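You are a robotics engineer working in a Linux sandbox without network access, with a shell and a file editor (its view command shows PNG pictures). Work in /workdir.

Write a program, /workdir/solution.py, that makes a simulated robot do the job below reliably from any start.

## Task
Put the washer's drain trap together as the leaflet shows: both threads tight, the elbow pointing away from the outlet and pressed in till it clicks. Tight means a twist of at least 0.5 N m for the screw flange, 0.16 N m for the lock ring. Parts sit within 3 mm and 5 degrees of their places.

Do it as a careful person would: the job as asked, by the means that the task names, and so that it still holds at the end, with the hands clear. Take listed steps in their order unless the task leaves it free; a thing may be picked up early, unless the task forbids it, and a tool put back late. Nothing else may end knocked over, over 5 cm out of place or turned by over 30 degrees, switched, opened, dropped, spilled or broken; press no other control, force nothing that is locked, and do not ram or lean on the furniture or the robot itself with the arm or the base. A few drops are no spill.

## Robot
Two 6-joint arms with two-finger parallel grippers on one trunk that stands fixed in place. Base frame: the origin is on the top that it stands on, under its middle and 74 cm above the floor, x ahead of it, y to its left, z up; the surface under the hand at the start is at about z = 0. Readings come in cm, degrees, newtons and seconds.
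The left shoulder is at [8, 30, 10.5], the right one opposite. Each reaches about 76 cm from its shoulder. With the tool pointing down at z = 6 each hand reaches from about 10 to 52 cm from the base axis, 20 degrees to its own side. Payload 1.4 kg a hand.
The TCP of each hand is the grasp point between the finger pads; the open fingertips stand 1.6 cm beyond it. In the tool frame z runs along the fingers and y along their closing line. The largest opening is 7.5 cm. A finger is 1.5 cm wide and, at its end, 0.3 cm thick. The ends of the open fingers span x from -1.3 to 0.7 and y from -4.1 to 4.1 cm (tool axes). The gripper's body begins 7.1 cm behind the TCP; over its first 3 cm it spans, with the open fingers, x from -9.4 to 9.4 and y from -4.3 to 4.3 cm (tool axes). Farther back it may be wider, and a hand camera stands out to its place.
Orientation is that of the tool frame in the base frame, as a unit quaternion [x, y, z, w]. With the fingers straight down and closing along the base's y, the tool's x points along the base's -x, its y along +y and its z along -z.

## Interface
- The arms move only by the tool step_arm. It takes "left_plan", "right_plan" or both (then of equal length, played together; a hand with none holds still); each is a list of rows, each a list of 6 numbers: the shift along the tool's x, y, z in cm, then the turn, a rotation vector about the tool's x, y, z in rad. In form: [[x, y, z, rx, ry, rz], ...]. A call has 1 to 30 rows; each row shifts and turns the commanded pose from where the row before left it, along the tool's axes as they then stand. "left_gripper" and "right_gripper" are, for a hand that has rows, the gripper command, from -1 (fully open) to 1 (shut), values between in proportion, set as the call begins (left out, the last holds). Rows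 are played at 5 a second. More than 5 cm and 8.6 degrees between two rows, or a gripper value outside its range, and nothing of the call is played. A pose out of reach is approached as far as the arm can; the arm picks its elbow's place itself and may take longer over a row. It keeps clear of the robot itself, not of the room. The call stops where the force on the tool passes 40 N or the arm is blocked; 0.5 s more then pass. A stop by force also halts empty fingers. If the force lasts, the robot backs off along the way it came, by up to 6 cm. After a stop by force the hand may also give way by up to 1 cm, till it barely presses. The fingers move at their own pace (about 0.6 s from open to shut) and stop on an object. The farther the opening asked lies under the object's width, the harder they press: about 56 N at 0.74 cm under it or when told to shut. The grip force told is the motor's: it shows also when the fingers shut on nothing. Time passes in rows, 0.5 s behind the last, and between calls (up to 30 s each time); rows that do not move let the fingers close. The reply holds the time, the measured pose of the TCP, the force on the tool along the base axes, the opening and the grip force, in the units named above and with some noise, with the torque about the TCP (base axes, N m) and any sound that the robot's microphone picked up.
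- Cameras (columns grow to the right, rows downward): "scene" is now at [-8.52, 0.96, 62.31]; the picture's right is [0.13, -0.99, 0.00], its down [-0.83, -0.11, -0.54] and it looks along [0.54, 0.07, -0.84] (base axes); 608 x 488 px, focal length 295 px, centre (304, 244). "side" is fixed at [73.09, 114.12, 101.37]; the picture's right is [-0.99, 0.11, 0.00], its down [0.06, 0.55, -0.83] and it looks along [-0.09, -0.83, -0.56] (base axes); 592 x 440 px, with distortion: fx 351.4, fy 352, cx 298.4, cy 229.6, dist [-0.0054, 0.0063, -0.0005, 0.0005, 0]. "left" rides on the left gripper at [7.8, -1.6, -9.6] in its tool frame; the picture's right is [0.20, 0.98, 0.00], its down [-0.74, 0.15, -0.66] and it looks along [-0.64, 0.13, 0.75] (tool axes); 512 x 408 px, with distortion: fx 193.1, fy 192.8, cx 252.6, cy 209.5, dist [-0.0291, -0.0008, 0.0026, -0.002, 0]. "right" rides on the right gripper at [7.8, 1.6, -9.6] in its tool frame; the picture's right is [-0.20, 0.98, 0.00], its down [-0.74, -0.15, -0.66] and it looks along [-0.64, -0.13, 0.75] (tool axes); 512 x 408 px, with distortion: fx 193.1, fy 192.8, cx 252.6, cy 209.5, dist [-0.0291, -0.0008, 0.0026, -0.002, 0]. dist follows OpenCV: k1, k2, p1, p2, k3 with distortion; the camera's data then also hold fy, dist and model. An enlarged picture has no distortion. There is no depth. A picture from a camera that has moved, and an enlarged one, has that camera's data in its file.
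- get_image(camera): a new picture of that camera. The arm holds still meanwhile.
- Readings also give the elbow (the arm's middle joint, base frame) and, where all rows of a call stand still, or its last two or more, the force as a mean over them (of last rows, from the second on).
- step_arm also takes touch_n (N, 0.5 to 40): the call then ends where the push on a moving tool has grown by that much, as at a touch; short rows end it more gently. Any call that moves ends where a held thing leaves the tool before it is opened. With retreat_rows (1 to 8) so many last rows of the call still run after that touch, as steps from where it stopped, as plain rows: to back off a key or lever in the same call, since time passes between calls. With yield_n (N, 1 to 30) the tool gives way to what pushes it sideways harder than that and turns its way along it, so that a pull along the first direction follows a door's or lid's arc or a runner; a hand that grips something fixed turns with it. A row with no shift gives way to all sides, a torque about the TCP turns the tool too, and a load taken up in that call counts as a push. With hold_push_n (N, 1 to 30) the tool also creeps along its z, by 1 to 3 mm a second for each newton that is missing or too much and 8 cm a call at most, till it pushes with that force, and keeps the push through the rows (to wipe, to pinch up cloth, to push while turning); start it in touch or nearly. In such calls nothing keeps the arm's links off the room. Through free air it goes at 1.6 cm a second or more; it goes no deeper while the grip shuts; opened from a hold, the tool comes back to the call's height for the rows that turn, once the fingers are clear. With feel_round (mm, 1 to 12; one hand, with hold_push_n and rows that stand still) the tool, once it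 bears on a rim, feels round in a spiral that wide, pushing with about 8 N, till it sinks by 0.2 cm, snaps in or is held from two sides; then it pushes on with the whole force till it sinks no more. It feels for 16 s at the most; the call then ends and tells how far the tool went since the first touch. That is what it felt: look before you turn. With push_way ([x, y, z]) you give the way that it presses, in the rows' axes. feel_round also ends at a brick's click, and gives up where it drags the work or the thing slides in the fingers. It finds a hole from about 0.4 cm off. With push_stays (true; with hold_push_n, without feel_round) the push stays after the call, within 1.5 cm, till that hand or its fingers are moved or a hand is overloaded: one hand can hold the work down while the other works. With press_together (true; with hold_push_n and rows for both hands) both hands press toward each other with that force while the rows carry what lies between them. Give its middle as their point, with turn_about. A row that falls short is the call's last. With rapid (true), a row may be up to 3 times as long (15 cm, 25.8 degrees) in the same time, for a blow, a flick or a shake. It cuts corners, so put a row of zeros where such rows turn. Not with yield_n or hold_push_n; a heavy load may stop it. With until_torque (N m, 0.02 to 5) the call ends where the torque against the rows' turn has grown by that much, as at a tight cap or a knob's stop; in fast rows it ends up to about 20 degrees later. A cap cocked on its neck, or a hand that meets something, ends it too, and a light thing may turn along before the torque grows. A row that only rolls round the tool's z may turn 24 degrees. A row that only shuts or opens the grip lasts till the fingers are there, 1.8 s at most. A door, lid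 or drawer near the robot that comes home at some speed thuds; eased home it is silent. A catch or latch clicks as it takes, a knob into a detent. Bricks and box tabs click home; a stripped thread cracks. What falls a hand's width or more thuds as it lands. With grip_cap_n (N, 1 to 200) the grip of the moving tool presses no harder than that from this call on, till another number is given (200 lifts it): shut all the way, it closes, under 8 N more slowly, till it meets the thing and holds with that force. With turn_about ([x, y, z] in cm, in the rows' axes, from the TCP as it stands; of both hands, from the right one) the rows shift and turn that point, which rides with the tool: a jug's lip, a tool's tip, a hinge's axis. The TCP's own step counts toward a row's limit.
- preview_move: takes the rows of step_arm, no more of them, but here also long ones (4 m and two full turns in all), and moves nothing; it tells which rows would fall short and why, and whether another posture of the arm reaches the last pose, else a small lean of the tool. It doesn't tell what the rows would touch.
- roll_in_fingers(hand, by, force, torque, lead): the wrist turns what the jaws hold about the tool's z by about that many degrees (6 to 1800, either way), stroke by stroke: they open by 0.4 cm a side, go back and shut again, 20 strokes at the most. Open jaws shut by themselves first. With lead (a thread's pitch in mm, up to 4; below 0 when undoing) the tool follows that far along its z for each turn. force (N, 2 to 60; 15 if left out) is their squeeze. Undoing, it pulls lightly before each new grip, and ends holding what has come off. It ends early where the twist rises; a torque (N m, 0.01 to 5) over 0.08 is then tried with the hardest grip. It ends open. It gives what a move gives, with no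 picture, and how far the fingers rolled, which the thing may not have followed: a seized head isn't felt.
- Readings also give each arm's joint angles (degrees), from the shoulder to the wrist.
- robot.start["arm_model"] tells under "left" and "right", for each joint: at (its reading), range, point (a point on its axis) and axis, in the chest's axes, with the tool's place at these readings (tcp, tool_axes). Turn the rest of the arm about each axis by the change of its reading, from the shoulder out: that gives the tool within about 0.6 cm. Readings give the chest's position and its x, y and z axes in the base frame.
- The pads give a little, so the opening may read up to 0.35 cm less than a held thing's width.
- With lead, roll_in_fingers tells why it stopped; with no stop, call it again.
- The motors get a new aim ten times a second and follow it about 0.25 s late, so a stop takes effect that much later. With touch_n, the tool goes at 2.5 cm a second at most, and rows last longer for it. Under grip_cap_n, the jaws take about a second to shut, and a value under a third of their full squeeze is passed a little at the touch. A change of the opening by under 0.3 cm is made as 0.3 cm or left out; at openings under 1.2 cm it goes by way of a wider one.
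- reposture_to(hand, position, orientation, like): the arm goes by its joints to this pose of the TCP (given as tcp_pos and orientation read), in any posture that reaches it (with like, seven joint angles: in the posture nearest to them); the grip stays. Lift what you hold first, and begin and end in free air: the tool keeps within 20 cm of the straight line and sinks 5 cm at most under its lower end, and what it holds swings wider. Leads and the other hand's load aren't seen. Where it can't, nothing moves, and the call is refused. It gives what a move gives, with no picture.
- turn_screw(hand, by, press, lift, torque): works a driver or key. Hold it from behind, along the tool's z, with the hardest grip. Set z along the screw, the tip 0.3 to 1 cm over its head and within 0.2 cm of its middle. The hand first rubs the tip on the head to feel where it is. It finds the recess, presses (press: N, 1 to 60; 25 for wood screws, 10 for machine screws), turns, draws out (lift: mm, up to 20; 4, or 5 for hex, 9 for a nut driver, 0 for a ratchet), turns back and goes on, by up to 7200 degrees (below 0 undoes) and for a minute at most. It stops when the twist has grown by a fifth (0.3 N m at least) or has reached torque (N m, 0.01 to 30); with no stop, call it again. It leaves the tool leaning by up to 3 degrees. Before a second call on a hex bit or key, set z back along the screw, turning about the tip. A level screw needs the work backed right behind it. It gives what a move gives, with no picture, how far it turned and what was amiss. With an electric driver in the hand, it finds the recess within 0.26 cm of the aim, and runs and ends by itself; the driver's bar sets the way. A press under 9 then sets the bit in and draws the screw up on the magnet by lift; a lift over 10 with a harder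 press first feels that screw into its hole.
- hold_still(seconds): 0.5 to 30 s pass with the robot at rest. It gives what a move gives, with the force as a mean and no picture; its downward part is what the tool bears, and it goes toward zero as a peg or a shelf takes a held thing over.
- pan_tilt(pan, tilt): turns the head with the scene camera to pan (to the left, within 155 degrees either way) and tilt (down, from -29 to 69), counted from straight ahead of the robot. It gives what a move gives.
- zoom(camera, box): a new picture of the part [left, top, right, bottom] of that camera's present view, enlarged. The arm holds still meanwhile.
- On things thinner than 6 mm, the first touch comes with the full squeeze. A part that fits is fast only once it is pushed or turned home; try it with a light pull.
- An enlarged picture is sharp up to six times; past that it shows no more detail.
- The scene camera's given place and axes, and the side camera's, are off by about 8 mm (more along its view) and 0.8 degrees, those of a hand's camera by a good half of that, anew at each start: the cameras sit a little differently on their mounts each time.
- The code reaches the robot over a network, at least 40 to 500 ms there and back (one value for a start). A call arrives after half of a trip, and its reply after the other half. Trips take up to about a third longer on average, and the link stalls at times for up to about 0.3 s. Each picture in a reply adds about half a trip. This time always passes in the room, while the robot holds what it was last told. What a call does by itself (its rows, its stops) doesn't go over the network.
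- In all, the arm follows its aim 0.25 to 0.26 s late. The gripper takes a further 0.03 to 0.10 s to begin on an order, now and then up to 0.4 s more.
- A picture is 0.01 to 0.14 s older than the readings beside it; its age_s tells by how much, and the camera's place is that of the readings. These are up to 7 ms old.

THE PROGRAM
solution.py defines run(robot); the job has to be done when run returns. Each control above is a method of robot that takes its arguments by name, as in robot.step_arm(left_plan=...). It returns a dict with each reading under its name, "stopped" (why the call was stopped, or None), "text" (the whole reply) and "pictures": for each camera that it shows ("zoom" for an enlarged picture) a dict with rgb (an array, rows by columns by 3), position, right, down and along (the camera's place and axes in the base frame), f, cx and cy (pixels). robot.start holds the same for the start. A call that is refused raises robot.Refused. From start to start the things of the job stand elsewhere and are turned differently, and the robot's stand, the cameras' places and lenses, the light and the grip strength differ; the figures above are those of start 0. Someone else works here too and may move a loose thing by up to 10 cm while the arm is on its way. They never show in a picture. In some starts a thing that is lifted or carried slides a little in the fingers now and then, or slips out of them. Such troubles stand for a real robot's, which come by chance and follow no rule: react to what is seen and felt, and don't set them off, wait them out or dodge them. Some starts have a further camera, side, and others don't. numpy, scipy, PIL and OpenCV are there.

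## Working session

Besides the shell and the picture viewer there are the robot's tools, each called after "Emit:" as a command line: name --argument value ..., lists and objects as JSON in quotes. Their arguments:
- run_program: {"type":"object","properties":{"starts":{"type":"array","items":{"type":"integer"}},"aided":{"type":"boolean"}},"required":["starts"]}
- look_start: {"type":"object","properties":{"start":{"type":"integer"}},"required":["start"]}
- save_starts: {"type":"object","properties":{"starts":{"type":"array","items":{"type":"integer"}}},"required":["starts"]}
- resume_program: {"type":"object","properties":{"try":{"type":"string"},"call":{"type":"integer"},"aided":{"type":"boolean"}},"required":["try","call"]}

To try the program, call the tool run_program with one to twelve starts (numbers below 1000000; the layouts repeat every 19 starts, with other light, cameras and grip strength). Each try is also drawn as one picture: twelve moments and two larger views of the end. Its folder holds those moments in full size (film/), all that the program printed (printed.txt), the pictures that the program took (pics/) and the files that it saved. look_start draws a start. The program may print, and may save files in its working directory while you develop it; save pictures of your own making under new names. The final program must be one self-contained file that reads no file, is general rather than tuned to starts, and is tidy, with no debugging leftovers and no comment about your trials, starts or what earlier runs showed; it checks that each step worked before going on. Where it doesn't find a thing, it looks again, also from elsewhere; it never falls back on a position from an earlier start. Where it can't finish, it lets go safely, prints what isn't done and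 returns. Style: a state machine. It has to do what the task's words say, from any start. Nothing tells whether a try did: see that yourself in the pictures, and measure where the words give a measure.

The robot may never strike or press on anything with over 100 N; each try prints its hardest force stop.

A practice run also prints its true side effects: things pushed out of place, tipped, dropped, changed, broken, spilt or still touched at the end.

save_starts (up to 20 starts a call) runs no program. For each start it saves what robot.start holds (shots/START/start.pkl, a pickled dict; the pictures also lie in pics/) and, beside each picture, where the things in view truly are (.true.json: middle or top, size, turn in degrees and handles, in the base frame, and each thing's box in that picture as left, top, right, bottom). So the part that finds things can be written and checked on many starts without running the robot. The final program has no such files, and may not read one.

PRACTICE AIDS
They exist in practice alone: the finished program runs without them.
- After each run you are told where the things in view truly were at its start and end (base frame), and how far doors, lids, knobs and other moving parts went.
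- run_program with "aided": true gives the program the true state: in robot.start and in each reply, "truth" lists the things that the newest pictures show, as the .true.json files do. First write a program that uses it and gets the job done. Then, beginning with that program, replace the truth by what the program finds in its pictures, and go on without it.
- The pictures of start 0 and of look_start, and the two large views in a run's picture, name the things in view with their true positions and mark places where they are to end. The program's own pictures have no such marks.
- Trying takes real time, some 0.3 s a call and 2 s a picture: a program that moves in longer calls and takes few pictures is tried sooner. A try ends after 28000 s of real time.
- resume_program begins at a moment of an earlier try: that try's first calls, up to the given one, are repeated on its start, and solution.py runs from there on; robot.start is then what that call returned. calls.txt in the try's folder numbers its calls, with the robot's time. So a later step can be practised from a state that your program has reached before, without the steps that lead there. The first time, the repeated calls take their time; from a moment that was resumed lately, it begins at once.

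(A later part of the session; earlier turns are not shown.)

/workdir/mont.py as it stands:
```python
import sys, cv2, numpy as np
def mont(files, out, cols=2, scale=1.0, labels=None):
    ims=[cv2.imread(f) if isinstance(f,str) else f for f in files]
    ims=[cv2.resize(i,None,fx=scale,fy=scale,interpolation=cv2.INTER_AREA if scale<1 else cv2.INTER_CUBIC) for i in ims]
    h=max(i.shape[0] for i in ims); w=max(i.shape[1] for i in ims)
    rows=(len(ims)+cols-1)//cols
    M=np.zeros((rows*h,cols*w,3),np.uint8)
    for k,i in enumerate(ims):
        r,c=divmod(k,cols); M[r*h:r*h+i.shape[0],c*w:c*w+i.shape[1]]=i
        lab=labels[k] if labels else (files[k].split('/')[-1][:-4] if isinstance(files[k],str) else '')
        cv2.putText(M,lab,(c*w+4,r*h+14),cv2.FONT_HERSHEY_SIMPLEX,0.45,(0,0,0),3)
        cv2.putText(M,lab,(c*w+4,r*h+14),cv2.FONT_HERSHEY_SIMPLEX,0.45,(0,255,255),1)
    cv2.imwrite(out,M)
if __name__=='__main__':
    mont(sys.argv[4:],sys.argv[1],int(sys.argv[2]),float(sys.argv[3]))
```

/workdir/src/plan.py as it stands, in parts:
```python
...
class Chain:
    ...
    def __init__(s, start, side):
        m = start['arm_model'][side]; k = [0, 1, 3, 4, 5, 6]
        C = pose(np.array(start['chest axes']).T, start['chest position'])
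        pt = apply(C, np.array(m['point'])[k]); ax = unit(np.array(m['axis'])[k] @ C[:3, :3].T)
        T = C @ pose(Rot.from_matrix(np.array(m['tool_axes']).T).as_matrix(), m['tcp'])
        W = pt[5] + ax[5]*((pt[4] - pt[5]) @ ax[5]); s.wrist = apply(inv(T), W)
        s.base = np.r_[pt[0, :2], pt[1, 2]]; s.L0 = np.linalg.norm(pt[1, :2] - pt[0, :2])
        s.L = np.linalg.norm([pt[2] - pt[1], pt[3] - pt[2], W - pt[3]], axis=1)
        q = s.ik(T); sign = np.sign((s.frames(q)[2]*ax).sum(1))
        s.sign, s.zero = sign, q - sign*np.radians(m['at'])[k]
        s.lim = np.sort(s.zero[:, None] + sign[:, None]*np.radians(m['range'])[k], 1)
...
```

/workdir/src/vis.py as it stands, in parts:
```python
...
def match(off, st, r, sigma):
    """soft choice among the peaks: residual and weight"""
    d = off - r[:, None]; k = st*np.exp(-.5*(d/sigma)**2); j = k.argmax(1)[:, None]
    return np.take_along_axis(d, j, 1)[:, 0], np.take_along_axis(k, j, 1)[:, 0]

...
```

```bash
mkdir -p /workdir/lib; cd /workdir
cat > lib/a_geom.py <<'E'
from dataclasses import dataclass

import cv2
import numpy as np
from numpy.lib.stride_tricks import sliding_window_view
from scipy.spatial import ConvexHull
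from scipy.spatial.transform import Rotation

# Lengths are in cm, angles in rad, poses are 4 x 4 matrices.
DEG = np.pi / 180
X, Y, Z = np.eye(3)


# ---------------------------------------------------------------------------------------------------------- geometry

def norm(v):
    return np.linalg.norm(v, axis=-1)


def unit(v):
    v = np.asarray(v, float)
    return v / np.maximum(norm(v), 1e-12)[..., None]


def rot(vector):
    return Rotation.from_rotvec(vector).as_matrix()


def turn(axis, angle):
    """Rotation(s) about axis 0, 1 or 2."""
    angle = np.asarray(angle, float)
    i, j = (axis + 1) % 3, (axis + 2) % 3
    R = np.zeros(angle.shape + (3, 3))
    R[..., axis, axis] = 1
    R[..., i, i] = R[..., j, j] = np.cos(angle)
    R[..., j, i] = np.sin(angle)
    R[..., i, j] = -np.sin(angle)
    return R


def pose(R=np.eye(3), p=(0, 0, 0)):
    T = np.zeros(np.broadcast_shapes(R.shape[:-2], np.shape(p)[:-1]) + (4, 4))
    T[..., :3, :3], T[..., :3, 3], T[..., 3, 3] = R, p, 1
    return T


def shift(x=0., y=0., z=0.):
    return pose(p=np.stack(np.broadcast_arrays(x, y, z), -1))


def spin(angle):
    return pose(turn(2, angle))


def inv(T):
    return np.linalg.inv(T)


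def apply(T, points):
    """Points moved by a pose; a stack of poses gives a stack of results."""
    moved = np.asarray(points) @ np.swapaxes(T[..., :3, :3], -1, -2)
    return moved + (T[..., None, :3, 3] if np.ndim(points) > 1 else T[..., :3, 3])


def nudge(T, twist, pivot):
    """The pose shifted by twist[:3] and turned by twist[3:] about a point of the outer frame."""
    R = rot(twist[3:])
    return pose(R, pivot + twist[:3] - R @ pivot) @ T


def twist_to(A, B, pivot):
    """The twist that nudges pose A to pose B."""
    M = B @ inv(A)
    return np.r_[apply(M, pivot) - pivot, Rotation.from_matrix(M[:3, :3]).as_rotvec()]


def spread(shifts, turns, axes=np.eye(3)):
    """Covariance of a twist from its deviations along and about the given axes."""
    R = np.kron(np.eye(2), axes)
    return R @ np.diag(np.r_[np.ones(3) * shifts, np.ones(3) * turns] ** 2) @ R.T


def tilt_of(T):
    return np.arccos(np.clip(T[2, 2], -1, 1))


def heading_of(v):
    return np.arctan2(v[..., 1], v[..., 0])


def wrap(angle):
    return (angle + np.pi) % (2 * np.pi) - np.pi


def levelled(T):
    """The rotation of a pose, tipped the shortest way until its z is upright."""
    return rot(unit(np.cross(T[:3, 2], Z)) * tilt_of(T)) @ T[:3, :3]


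def midpoints(count):
    return (np.arange(count) + .5) / count
E
cat > lib/b_solids.py <<'E'
from a_geom import *


# ------------------------------------------------------------------------------------------------------------ solids
# Each solid gives edges(eye): points, tangents, normals and weights of the lines that show in a picture;
# hits(eye, points): the share of the way to each point at which a ray meets it; gap(points): signed distances;
# and skin: points on its surface.

class Lathe:
    """A turned body. Profile rows are (r, z, mark); a corner with a negative mark shows only as a contour."""

    def __init__(self, profile, place=np.eye(4)):
        profile = np.array(profile, float)
        self.place, self.back = place, inv(place)
        self.a, self.b, self.mark = profile[:, :2], np.roll(profile[:, :2], -1, 0), profile[:, 2]
        self.normal = unit(self.b - self.a)[:, ::-1] * [1, -1]
        self.length = norm(self.b - self.a)
        section = [a + t * (b - a) for a, b, n in zip(self.a, self.b, self.length)
                   for t in np.arange(0, 1, 1 / np.ceil(n / 1.2))]
        self.skin = apply(place, self.revolve(np.array(section), 20))

    @staticmethod
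    def revolve(section, count):
        return (turn(2, midpoints(count) * 2 * np.pi)[:, :, ::2] @ section.T).transpose(2, 0, 1).reshape(-1, 3)

    def circles(self, eye):
        count, marked = 56, self.mark != 0
        after, before = self.normal[marked], np.roll(self.normal, 1, 0)[marked]
        points = self.revolve(self.a[marked], count)
        faces = [((eye - points) * self.revolve(n, count)).sum(1) > 0 for n in (after, before)]
        mark = np.repeat(self.mark[marked], count)
        weights = np.where(faces[0] != faces[1], np.abs(mark), np.maximum(mark, 0) * faces[0])
        return (points, unit(np.cross(Z, points)), self.revolve(unit(after + before), count),
                weights * 2 * np.pi * norm(points[:, :2]) / count)

    def flanks(self, eye, side):
        count, outer = 7, self.normal[:, 0] > .3
        at = (self.a[outer, None] + midpoints(count)[:, None] * (self.b - self.a)[outer, None]).reshape(-1, 2)
        n = np.repeat(self.normal[outer], count, 0)
        cos = (at[:, 0] - n[:, 1] * (eye[2] - at[:, 1]) / n[:, 0]) / max(norm(eye[:2]), 1e-6)
        out = turn(2, heading_of(eye) + side * np.arccos(np.clip(cos, -1, 1)))[:, :, 0]
        return (at[:, :1] * out + at[:, 1:] * Z, n[:, :1] * Z - n[:, 1:] * out, n[:, :1] * out + n[:, 1:] * Z,
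                np.repeat(self.length[outer] / count, count) * (np.abs(cos) < 1))

    def edges(self, eye):
        eye, R = apply(self.back, eye), self.place[:3, :3]
        points, tangents, normals, weights = join([self.circles(eye), self.flanks(eye, 1), self.flanks(eye, -1)])
        return apply(self.place, points), tangents @ R.T, normals @ R.T, weights

    def hits(self, eye, points):
        eye = apply(self.back, eye)
        ray = apply(self.back, points) - eye
        (r0, z0), (dr, dz) = self.a.T, (self.b - self.a).T
        dz = np.where(np.abs(dz) < 1e-3, 1e-3, dz)
        radius, growth = r0 + dr / dz * (eye[2] - z0), ray[:, 2:] * dr / dz
        a = (ray[:, :2] ** 2).sum(1)[:, None] - growth ** 2 + 1e-12
        b = (ray[:, :2] @ eye[:2])[:, None] - radius * growth
        square = b * b - a * (eye[:2] @ eye[:2] - radius ** 2)
        t = (-b + np.array([-1, 1])[:, None, None] * np.sqrt(np.abs(square))) / a
        along = (eye[2] + t * ray[:, 2:] - z0) / dz
        return np.where((square > 0) & (along >= 0) & (along <= 1) & (t > 0), t, np.inf).min((0, 2))

    def gap(self, points):
        local = apply(self.back, points)
        p, side = np.c_[norm(local[:, :2]), local[:, 2]][:, None] - self.a, self.b - self.a
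        t = np.clip((p * side).sum(2) / self.length ** 2, 0, 1)
        crossed = ((p[..., 1] > 0) != (p[..., 1] > side[:, 1])) & ((p * self.normal).sum(2) * side[:, 1] < 0)
        return norm(p - t[..., None] * side).min(1) * np.where(crossed.sum(1) % 2, -1, 1)


class Hull:
    """A convex body; lines are pairs of corners whose edge shows."""

    def __init__(self, corners, lines=(), mark=1.):
        self.skin = np.array(corners, float)
        self.planes = np.unique(ConvexHull(self.skin).equations.round(6), axis=0)
        points, tangents, weights = [np.zeros((0, 3))], [np.zeros((0, 3))], [[]]
        for a, b in (self.skin[list(line)] for line in lines):
            count = int(np.clip(norm(b - a) * 2, 10, 40))
            points.append(a + midpoints(count)[:, None] * (b - a))
            tangents.append(np.tile(unit(b - a), (count, 1)))
            weights.append(np.full(count, mark * norm(b - a) / count))
        points = np.concatenate(points)
        normals = unit((self.heights(points) > -.02) @ self.planes[:, :3])
        self.lines = points, np.concatenate(tangents), normals, np.concatenate(weights)

    def heights(self, points):
        return points @ self.planes[:, :3].T + self.planes[:, 3]

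    def edges(self, eye):
        return self.lines

    def hits(self, eye, points):
        rate = (points - eye) @ self.planes[:, :3].T + 1e-12
        t = -self.heights(eye) / rate
        near, far = np.where(rate < 0, t, -np.inf).max(1), np.where(rate > 0, t, np.inf).min(1)
        return np.where((near < far) & (near > 0), near, np.inf)

    def gap(self, points):
        return self.heights(points).max(1)


def block(xs, ys, zs, mark=0.):
    """A box whose top edges show."""
    corners = [(x, y, z) for z in zs for y in ys for x in xs]
    return Hull(corners, [(4, 5), (5, 7), (7, 6), (6, 4)] if mark else (), mark)


class Bend:
    """A quarter turn of round tube about a centre, from direction u to direction v."""

    def __init__(self, centre, u, v, radius, tube):
        angle = midpoints(12)[:, None] * np.pi / 2
        self.out, self.tangent = np.cos(angle) * u + np.sin(angle) * v, np.cos(angle) * v - np.sin(angle) * u
        self.spine, self.radius, self.tube = centre + radius * self.out, radius, tube
        across = np.cross(u, v)
        self.skin = np.concatenate([self.spine + tube * (np.cos(a) * self.out + np.sin(a) * across)
                                    for a in np.arange(-2, 3) * np.pi / 4])

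    def edges(self, eye):
        sight = eye - self.spine
        sight -= self.tangent * (sight * self.tangent).sum(1)[:, None]
        cos, sight = np.minimum(self.tube / norm(sight), 1)[:, None], unit(sight)
        lines = []
        for side in (1, -1):
            n = cos * sight + side * np.sqrt(1 - cos ** 2) * np.cross(self.tangent, sight)
            length = np.maximum(self.radius + self.tube * (n * self.out).sum(1), 0) * np.pi / 2 / len(n)
            lines.append((self.spine + self.tube * n, self.tangent, n, length))
        return join(lines)

    def hits(self, eye, points):
        centres, ray = self.spine - eye, points - eye
        a, b = (ray * ray).sum(1)[:, None], ray @ centres.T
        square = b * b - a * ((centres ** 2).sum(1) - self.tube ** 2)
        return np.where((square > 0) & (b > 0), (b - np.sqrt(np.abs(square))) / a, np.inf).min(1)

    def gap(self, points):
        return norm(points[:, None] - self.spine).min(1) - self.tube


def join(pieces):
    return [np.concatenate(column) for column in zip(*pieces)]


def bounding_ball(points):
    centre = (points.min(0) + points.max(0)) / 2
    return centre, norm(points - centre).max() * 1.02


class Shape:
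    """Solids that move as one. The tint names its colour; of a plain shape only the contour shows."""

    def __init__(self, *solids, tint=None, plain=False):
        self.solids, self.tint, self.plain = solids, tint, plain
        self.balls = [bounding_ball(solid.skin) for solid in solids]
        self.skin = np.concatenate([solid.skin for solid in solids])
        self.centre, self.radius = bounding_ball(self.skin)

    def edges(self, eye):
        return join([solid.edges(eye) for solid in self.solids])

    def hits(self, eye, points):
        rays, first = unit(points - eye), np.full(len(points), np.inf)
        for solid, (centre, radius) in zip(self.solids, self.balls):
            near = (rays @ (centre - eye)) ** 2 > norm(centre - eye) ** 2 - radius ** 2
            if near.any():
                first[near] = np.minimum(first[near], solid.hits(eye, points[near]))
        return first

    def gap(self, points, within=7.):
        """Distances to the shape; those above `within` are only lower bounds."""
        least = np.full(len(points), np.inf)
        for solid, (centre, radius) in zip(self.solids, self.balls):
            gap = norm(points - centre) - radius
            near = gap < np.minimum(least, within)
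            if near.any():
                gap[near] = solid.gap(points[near])
            least = np.minimum(least, gap)
        return least
E
cat > lib/c_vision.py <<'E'
from b_solids import *


# ------------------------------------------------------------------------------------------------------------ vision

def above(value, width):
    return .5 + .5 * np.tanh(value / width)


# How well a pixel suits each colour, from log(red / green), log(blue / green) and its brightness among the rest.
TINTS = {
    'blue': lambda r, b, light: above(b - r - .55, .25),
    'green': lambda r, b, light: above(-r - b - .4, .2) * above(-r - .1, .15) * above(-b - .05, .15),
    'orange': lambda r, b, light: above(r - .36, .12) * above(-b - .68, .22),
    'grey': lambda r, b, light: above(b - r + .14, .13) * above(.55 - b + r, .2) * above(r + b + .3, .15)
    * above(light - .35, .15),
    'white': lambda r, b, light: above(b - r + .28, .13) * above(.4 - b + r, .2) * above(r + b + .3, .15)
    * above(light - .7, .3),
    'cream': lambda r, b, light: above(b - r + .42, .13) * above(.05 - b + r, .13) * above(r + .15, .1)
    * above(light - .8, .3),
    'black': lambda r, b, light: above(.55 - light, .2) * above(b - r + .55, .25),
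}


def camera_pose(picture):
    axes = np.array([picture['right'], picture['down'], picture['along']]).T
    return pose(Rotation.from_matrix(axes).as_matrix(), picture['position'])


class View:
    """An undistorted picture, the pose it was taken from, how sure that pose is and what stood in the way."""

    def __init__(self, picture, camera, slack, blockers, cast):
        self.image = cv2.GaussianBlur(np.asarray(picture['rgb'], np.float32), (0, 0), .9)
        self.f, self.middle = picture['f'], np.array([picture['cx'], picture['cy']]) - .5
        self.size = np.array(self.image.shape[1::-1])
        self.camera, self.slack, self.blockers, self.cast = camera, slack, blockers, cast
        self.tints, self.maps = {}, {}

    def project(self, points):
        local = apply(inv(self.camera), points)
        return local[..., :2] / np.maximum(local[..., 2:], 1e-3) * self.f + self.middle

    def depth(self, points):
        return (points - self.camera[:3, 3]) @ self.camera[:3, 2]

    def shows(self, points, but=None):
        """Which points lie in the picture with nothing in front of them, the shape `but` aside."""
        pixels = self.project(points)
        seen = ((pixels > 3) & (pixels < self.size - 4)).all(1) & (self.depth(points) > 2)
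        for shape, T in self.blockers:
            if shape is not but and seen.any():
                back = inv(T)
                seen[seen] = shape.hits(apply(back, self.camera[:3, 3]), apply(back, points[seen])) > 1
        return seen

    def chroma(self):
        log = np.log(self.image + 12)
        return log[..., ::2] - log[..., 1:2]

    def likeness(self, tint):
        if tint not in self.tints:
            red, blue = np.moveaxis(self.chroma() - self.cast, 2, 0)
            light = self.image.mean(2) + 8
            self.tints[tint] = TINTS[tint](red, blue, light / np.percentile(light, 60)).astype(np.float32)
        return self.tints[tint]

    def edge_maps(self, scale):
        """Agreement of a shrunk picture with an edge in each of twelve directions."""
        if scale not in self.maps:
            small = cv2.resize(self.image, None, fx=scale, fy=scale, interpolation=cv2.INTER_AREA)
            gx, gy = cv2.Sobel(small, -1, 1, 0, scale=1 / 8), cv2.Sobel(small, -1, 0, 1, scale=1 / 8)
            xx, yy, xy = [g.mean(2) * 125 / (small.mean(2) + 25) for g in (gx * gx, gy * gy, gx * gy)]
            angle = np.arange(12)[:, None, None] * np.pi / 6
            maps = ((xx - yy) * np.cos(angle) + 2 * xy * np.sin(angle)) / (xx + yy + 36)
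            self.maps[scale] = np.maximum(maps, .3 * maps).astype(np.float32)
        return self.maps[scale]


def sample(image, pixels):
    pixels = np.clip(pixels, -1e4, 1e4).astype(np.float32)
    return cv2.remap(image, pixels[..., 0], pixels[..., 1], cv2.INTER_LINEAR, borderMode=cv2.BORDER_REPLICATE)


class Outline:
    """The edges of a shape that a view should show. On the contour the pixel normals point outward."""

    def __init__(self, view, shape, T):
        eye = apply(inv(T), view.camera[:3, 3])
        points, tangents, normals, weights = shape.edges(eye)
        lifted = points + .03 * normals
        keep = weights > 0
        keep[keep] = shape.hits(eye, lifted[keep]) > 1
        in_all = weights[keep].sum()
        keep[keep] = view.shows(apply(T, lifted[keep]), but=shape)
        self.share = weights[keep].sum() / max(in_all, 1e-9)
        points, tangents, weights = points[keep], tangents[keep], weights[keep]
        pixels = view.project(apply(T, points))
        along = (view.project(apply(T, points + .01 * tangents)) - pixels) * 100
        normals, side = unit(along)[:, ::-1] * [1, -1], np.zeros(len(points))
        if shape.tint or shape.plain:
            aside = .06 * normals @ view.camera[:3, :2].T @ T[:3, :3]
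            side = 1. * np.isfinite(shape.hits(eye, points - aside)) - np.isfinite(shape.hits(eye, points + aside))
        used = (side != 0) | (not shape.plain)
        self.index = np.flatnonzero(keep)[used]
        self.points, self.pixels, self.contour = points[used], pixels[used], side[used] != 0
        self.normals = (normals * np.where(side < 0, -1, 1)[:, None])[used]
        self.lengths = (weights * norm(along))[used]
        self.weights = np.minimum(self.lengths, 8) / 8

    def peaks(self, view, tint, reach):
        """Offsets along the normals, and strengths, of the four clearest edges near each point."""
        steps = np.arange(-reach - 3, reach + 4.)
        across = self.pixels[:, None] + steps[:, None] * self.normals[:, None]
        along = self.normals[:, None, ::-1] * [-1.5, 1.5]
        colour = sum(sample(view.image, across + k * along) for k in (-1, 0, 1))[:, 1:-1] / 3
        slope = np.sqrt(((colour[:, 2:] - colour[:, :-2]) ** 2).mean(2) * 31 / (colour[:, 1:-1].mean(2) + 25))
        a, b, c = slope[:, :-2], slope[:, 1:-1], slope[:, 2:]
        offsets = steps[3:-3] + np.clip(.5 * (a - c) / np.minimum(a - 2 * b + c, -1e-6), -1, 1)
        strengths = np.where((b > a) & (b >= c), b * b / (b * b + 20), 0)
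        if tint:
            like = sample(view.likeness(tint), across)
            inner, outer = like[:, :-6], like[:, 6:]
            strengths *= np.where(self.contour[:, None], (.4 + .6 * inner) * (1 - .35 * outer),
                                  .4 + .6 * np.maximum(inner, outer))
        best = np.argsort(-strengths, 1)[:, :4]
        return np.take_along_axis(offsets, best, 1), np.take_along_axis(strengths, best, 1)

    def pull(self, view, T, peaks, width, pivot):
        """Normal equations for a twist of the shape onto the edges within about `width` pixels, and the match."""
        points = apply(T, self.points)
        pixels = view.project(points)
        misses = peaks[0] - ((pixels - self.pixels) * self.normals).sum(1)[:, None]
        trust = peaks[1] * np.exp(-.5 * (misses / width) ** 2)
        miss, trust = misses[np.arange(len(trust)), trust.argmax(1)], trust.max(1) * self.weights
        slope = np.c_[self.normals * view.f, -(self.normals * (pixels - view.middle)).sum(1)]
        slope = slope @ view.camera[:3, :3].T / view.depth(points)[:, None]
        J = np.c_[slope, np.cross(points - pivot, slope)]
        weighted = J.T * trust / (2 * width) ** 2
        return weighted @ J, weighted @ miss, trust.sum()


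def slide(view, shape, T, reach, grain):
    """The best match of a shape moved across the view by up to `reach`, in steps of about `grain`: score, pose."""
    outline = Outline(view, shape, T)
    if len(outline.points) < 12:
        return -1., T
    per_cm = view.f / view.depth(apply(T, shape.centre))
    scale = 1 / max(1, round(per_cm * grain))
    span = max(1, int(reach * per_cm * scale))
    layers, pixels = view.edge_maps(scale), outline.pixels
    layer = (heading_of(outline.normals) / np.pi * 12).round().astype(int) % 12
    weights = outline.lengths / outline.lengths.sum()
    if shape.tint and outline.contour.any():
        like = cv2.resize(view.likeness(shape.tint), layers.shape[:0:-1], interpolation=cv2.INTER_AREA)
        rim, out = pixels[outline.contour], outline.normals[outline.contour] * 1.5 / scale
        share = .4 * weights[outline.contour] / weights[outline.contour].sum()
        layers, pixels = np.concatenate([layers, like[None]]), np.concatenate([pixels, rim - out, rim + out])
        layer, weights = np.r_[layer, np.full(2 * len(rim), 12)], np.r_[weights, share, -share]
    u, v = np.clip((pixels + .5) * scale, 0, np.array(layers.shape[:0:-1]) - 1).astype(int).T
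    windows = sliding_window_view(np.pad(layers, ((0, 0), (span, span), (span, span))), (2 * span + 1,) * 2, (1, 2))
    scores = np.tensordot(weights.astype(np.float32), windows[layer, v, u], 1)
    step = (np.array(np.unravel_index(scores.argmax(), scores.shape))[::-1] - span) / scale / per_cm
    return float(scores.max()), pose(p=view.camera[:3, :2] @ step) @ T


@dataclass
class Fit:
    pose: np.ndarray
    score: float            # how well the edges match, 0 to 1, in the views that show the shape
    share: float            # how much of the outline the best view shows
    information: np.ndarray


def fit(views, shapes, guess, doubt, starts=None, coarse=.15, pivot=None):
    """Fits one pose to the edges in all views. The guess has covariance `doubt`; each view may differ by its slack."""
    shapes = shapes if isinstance(shapes, list) else [shapes] * len(views)
    pivot = shapes[0].centre if pivot is None else pivot
    poses = [guess] + (list(starts) if starts else [guess] * len(views))
    for stage in (1., .6, .35, 0.):
        widths = [max(1.2, stage * coarse * view.f / view.depth(apply(guess, pivot)), 3 * stage) for view in views]
        outlines = [Outline(*each) for each in zip(views, shapes, poses[1:])]
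        usable = [k for k, outline in enumerate(outlines) if len(outline.points) >= 12]
        if not usable:
            return Fit(guess, 0., 0., np.zeros((6, 6)))
        peaks = {k: outlines[k].peaks(views[k], shapes[k].tint, int(2.5 * widths[k] + 1)) for k in usable}
        for _ in range(4):
            about = apply(poses[0], pivot)
            A, b = np.zeros((len(poses), 6, len(poses), 6)), np.zeros((len(poses), 6))
            A[0, :, 0] = inv(doubt)
            b[0] = inv(doubt) @ twist_to(poses[0], guess, about)
            information, matched = np.zeros((6, 6)), 0.
            for k, view in enumerate(views, 1):
                tie = inv(view.slack)
                A[0, :, 0] += tie
                A[k, :, k], A[0, :, k], A[k, :, 0] = tie, -tie, -tie
                b[k] = tie @ twist_to(poses[k], poses[0], about)
                b[0] -= b[k]
                if k - 1 in usable:
                    H, g, trust = outlines[k - 1].pull(view, poses[k], peaks[k - 1], widths[k - 1], about)
                    A[k, :, k] += H
                    b[k] += g
                    information, matched = information + H, matched + trust
            steps = np.linalg.solve(A.reshape(b.size, -1), b.ravel()).reshape(-1, 6)
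            poses = [nudge(T, step, about) for T, step in zip(poses, steps)]
    score = matched / sum(outlines[k].weights.sum() for k in usable)
    return Fit(poses[0], score, max(outline.share for outline in outlines), information)


def locate(views, shape, guesses, doubt, reach, tries=3, grain=.12, pivot=None):
    """Slides each guess over the views, then fits the most promising ones and returns the best."""
    slid = []
    for guess in guesses:
        scores, starts = zip(*[slide(view, shape, guess, reach, grain) for view in views])
        slid.append((sum(scores), guess, starts))
    slid.sort(key=lambda each: -each[0])
    fits = [fit(views, shape, guess, doubt, starts, 1.3 * grain, pivot) for _, guess, starts in slid[:tries]]
    return max(fits, key=lambda found: found.score)
E
cat > lib/d_things.py <<'E'
from c_vision import *


# ------------------------------------------------------------------------------------------------------------ things
# The station's frame has its origin on the table under the pot's axis and its y along the outlet.

BOARD_TOP = .9
BOARD_X, BOARD_Y = (-15.5, 11.5), (-30., 30.)
ELBOW_PEG = (-12., -5., 2.9)


def post(x, y, radius, top, mark=1.):
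    return Lathe([(0, 0, 0), (radius, 0, 0), (radius, top, mark), (0, top, 0)], shift(x, y))


def both_sides(a, b):
    return (a, b), (-b, -a)


POT = [Lathe([(0, 2.93, 0), (4.83, 2.93, 1), (4.83, 9.25, 0), (5.7, 9.25, 1), (5.7, 9.8, 1), (4.7, 9.8, .5),
              (4.7, 10.1, 1), (4.43, 10.1, 1), (4.43, 3.3, 0), (0, 3.3, 0)]),
       Lathe([(0, 4.6, 0), (2.4, 4.6, 0), (2.4, 8.6, 1), (0, 8.6, 0)], pose(turn(0, -90 * DEG), (0, 0, 6.5)))]
STATION = Shape(*POT,
                block(BOARD_X, BOARD_Y, (0, BOARD_TOP), .5),
                block((-6.5, 6.5), (-7.5, 7.5), (0, 2.9), .5),
                *[block((-6.5, 6.5), ys, (0, 2.8), 1) for ys in both_sides(7.55, 8.7)],
                *[block(xs, (-5, 5), (0, 2.8), 1) for xs in both_sides(6.55, 7.7)],
                *[block((-3, 10), np.add(ys, 21), (0, 2.1), 1) for ys in both_sides(3, 4.1)],
                post(*ELBOW_PEG[:2], 1., ELBOW_PEG[2]), post(6.5, -24.5, 1.58, 2.9))

CUP = Shape(Lathe([(0, 0, 0), (2.69, 0, -.6), (2.9, .29, -.6), (2.9, 5.55, -1), (2.85, 5.6, 1), (2.58, 5.6, 1),
                   (2.58, .3, 0), (0, .3, 0)]), tint='white')
GASKET = Shape(Lathe([(4.96, 0, -1), (5.63, 0, -1), (5.7, .07, -1), (5.7, .53, -1), (5.63, .6, -1), (4.96, .6, -1),
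                      (4.89, .53, -1), (4.89, .07, -1)]), tint='black', plain=True)
FLANGE = Shape(Lathe([(2.01, 0, 0), (4.3, 0, .6), (4.3, 1.25, 0), (5.8, 1.25, 1), (5.8, 1.56, -1), (5.72, 1.64, 1),
                      (2.77, 1.64, 0), (2.77, 3.6, 0), (2.49, 3.6, 0), (2.49, 4.7, -1), (2.39, 4.8, 1),
                      (2.01, 4.8, 1)]), tint='cream')
PIPE = Shape(Lathe([(1.62, 0, 0), (1.87, 0, -.6), (1.97, .1, -.6), (1.97, 8.57, 0), (2.4, 8.57, 1), (2.4, 9.34, -1),
                    (2.34, 9.4, 1), (2.04, 9.4, 1), (2.04, 9.06, 0), (1.75, 9.06, -1), (1.62, 8.85, 1)]), tint='blue')
BASKET = Shape(Lathe([(0, 0, 0), (1.24, 0, .6), (1.6, 3.4, 0), (1.95, 3.4, 1), (1.95, 3.7, 1), (1.28, 3.7, 1),
                      (1.28, .3, 0), (0, .3, 0)]), tint='green')
RING = Shape(Lathe([(2.5, 0, 0), (2.97, .08, -.4), (2.97, 1.64, 0), (2.94, 1.64, 0), (2.36, 3.4, 1), (1.95, 3.4, 1),
                    (1.95, 2.4, .5), (2.5, 2.4, 0)]), tint='orange')
BUSH = Shape(Lathe([(1.48, 0, -.5), (1.71, 0, -.6), (1.81, .1, -.6), (1.81, 1.45, 0), (2.3, 1.45, -1), (2.3, 2.12, -1),
                    (2.22, 2.2, 1), (1.65, 2.2, -1), (1.48, 2., 1)]), tint='black')
HOSE_LEG = pose(turn(1, 90 * DEG), (0, 0, 4.54))
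ELBOW = Shape(Lathe([(1.1, 0, 1), (1.34, 0, -1), (1.44, .1, -1), (1.44, 2, 0), (1.8, 2, 1), (1.8, 2.53, 1),
                     (1.56, 2.53, 0), (1.56, 3.3, 0), (1.1, 3.3, 0)]),
              Bend((1.24, 0, 3.3), -X, Z, 1.24, 1.56),
              Lathe([(1.15, 1.24, 0), (1.56, 1.24, 0), (1.56, 3.8, 0), (1.55, 3.8, 0), (1.42, 4.6, 0), (1.55, 4.6, .7),
                     (1.42, 5.3, 0), (1.55, 5.3, .7), (1.42, 6, 1), (1.15, 6, 1)], HOSE_LEG), tint='grey')


def hand_shape(width):
    """The gripper in the tool's frame. Of the fingers the contour shows; the rest only hides things."""
    tip = [(.68, 0, 1.57), (.68, .28, 1.57), (-.55, 0, 1.57), (-.55, .28, 1.57)]
    knee = [(.67, .76, -1.08), (.67, .08, -1.08), (-2.9, .76, -1.08), (-2.9, .1, -1.08)]
    root = [(.69, 2.19, -4.57), (.58, .21, -4.57), (-5.29, .24, -3.8), (-5.29, 2.19, -4.57),
            (.69, 2.29, -7.1), (.58, .21, -7.1), (-6.5, 2.19, -7.1), (-6.5, .21, -7.1)]
    pieces = [(tip + knee, [(0, 1), (0, 2), (1, 4), (0, 5), (2, 7), (1, 3)]), (knee + root, [(0, 4), (1, 5), (3, 6)])]
    fingers = [Hull((np.array(corners) + Y * width / 2) * [1, side, 1], lines)
               for corners, lines in pieces for side in (1, -1)]
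    return Shape(*fingers, block((-9.4, -.6), (-width / 2 - 2, width / 2 + 2), (-8.4, -5.5)),
                 block((-9.4, 1), (-4.6, 4.6), (-8.4, -6.9)), block((-7.4, -1.4), (-3, 3), (-20, -8)), plain=True)
E
cat > dev.py <<'E'
import sys,pickle; sys.path[:0]=['/workdir/lib','/workdir']
from d_things import *
from mont import mont
np.set_printoptions(suppress=True,linewidth=170,precision=2)
def draw(view, items, scale=1, gamma=.8):
    im=cv2.cvtColor(np.clip(view.image,0,255).astype(np.uint8),cv2.COLOR_RGB2BGR); im=(255*(im/255.)**gamma).astype(np.uint8); im=cv2.resize(im,None,fx=scale,fy=scale,interpolation=cv2.INTER_CUBIC)
    for k,(sh,T) in enumerate(items):
        for u in Outline(view,sh,T).pixels: cv2.circle(im,tuple((((u+.5)*scale-.5)*16).round().astype(int)),12,[(255,0,255),(0,255,255),(255,255,0)][k%3],-1,cv2.LINE_AA,4)
    return im
def tpose(t,shape):
    "upright truth -> pose"
    return shift(*(np.array(t['centre'])-shape.centre))
E
cat > tmp/t1.py <<'E'
import sys; sys.path.insert(0,'/workdir')
from dev import *
import time
A=[e for e in pickle.load(open('runs/007_start10/log.pkl','rb')) if e[0]=='shot' and len(e)>7]
w=A[2*46]; v=View(w[5],camera_pose(w[5]),spread(.01,.001),[],np.zeros(2))
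t=time.time(); f=locate([v],STATION,[nudge(shift(36.5,-3),np.r_[0,0,0,v.camera[:3,2]*a*DEG],np.array([36.5,-3,6])) for a in(-4,-2,0,2,4)],spread(2,.1),3,grain=.25,pivot=np.array([0,0,7.])); print(time.time()-t,f.score,f.pose)
cv2.imwrite('tmp/a.png',draw(v,[(STATION,f.pose)],2))
t=time.time(); o=Outline(v,STATION,f.pose); print(time.time()-t,len(o.points))
P=np.array([[0,0,5],[4.6,0,5],[0,0,3],[6,0,9.5],[0,0,12.]]); print(POT[0].gap(P))
E
OMP_NUM_THREADS=1 python3 tmp/t1.py
```

```text
0.14941167831420898 0.7797278163931443 [[ 1.    0.03  0.07 34.88]
 [-0.03  1.   -0.01 -3.92]
 [-0.07  0.01  1.   -0.63]
 [ 0.    0.    0.    1.  ]]
0.004536867141723633 817
[ 1.7  -0.17 -0.    0.3   4.82]
```

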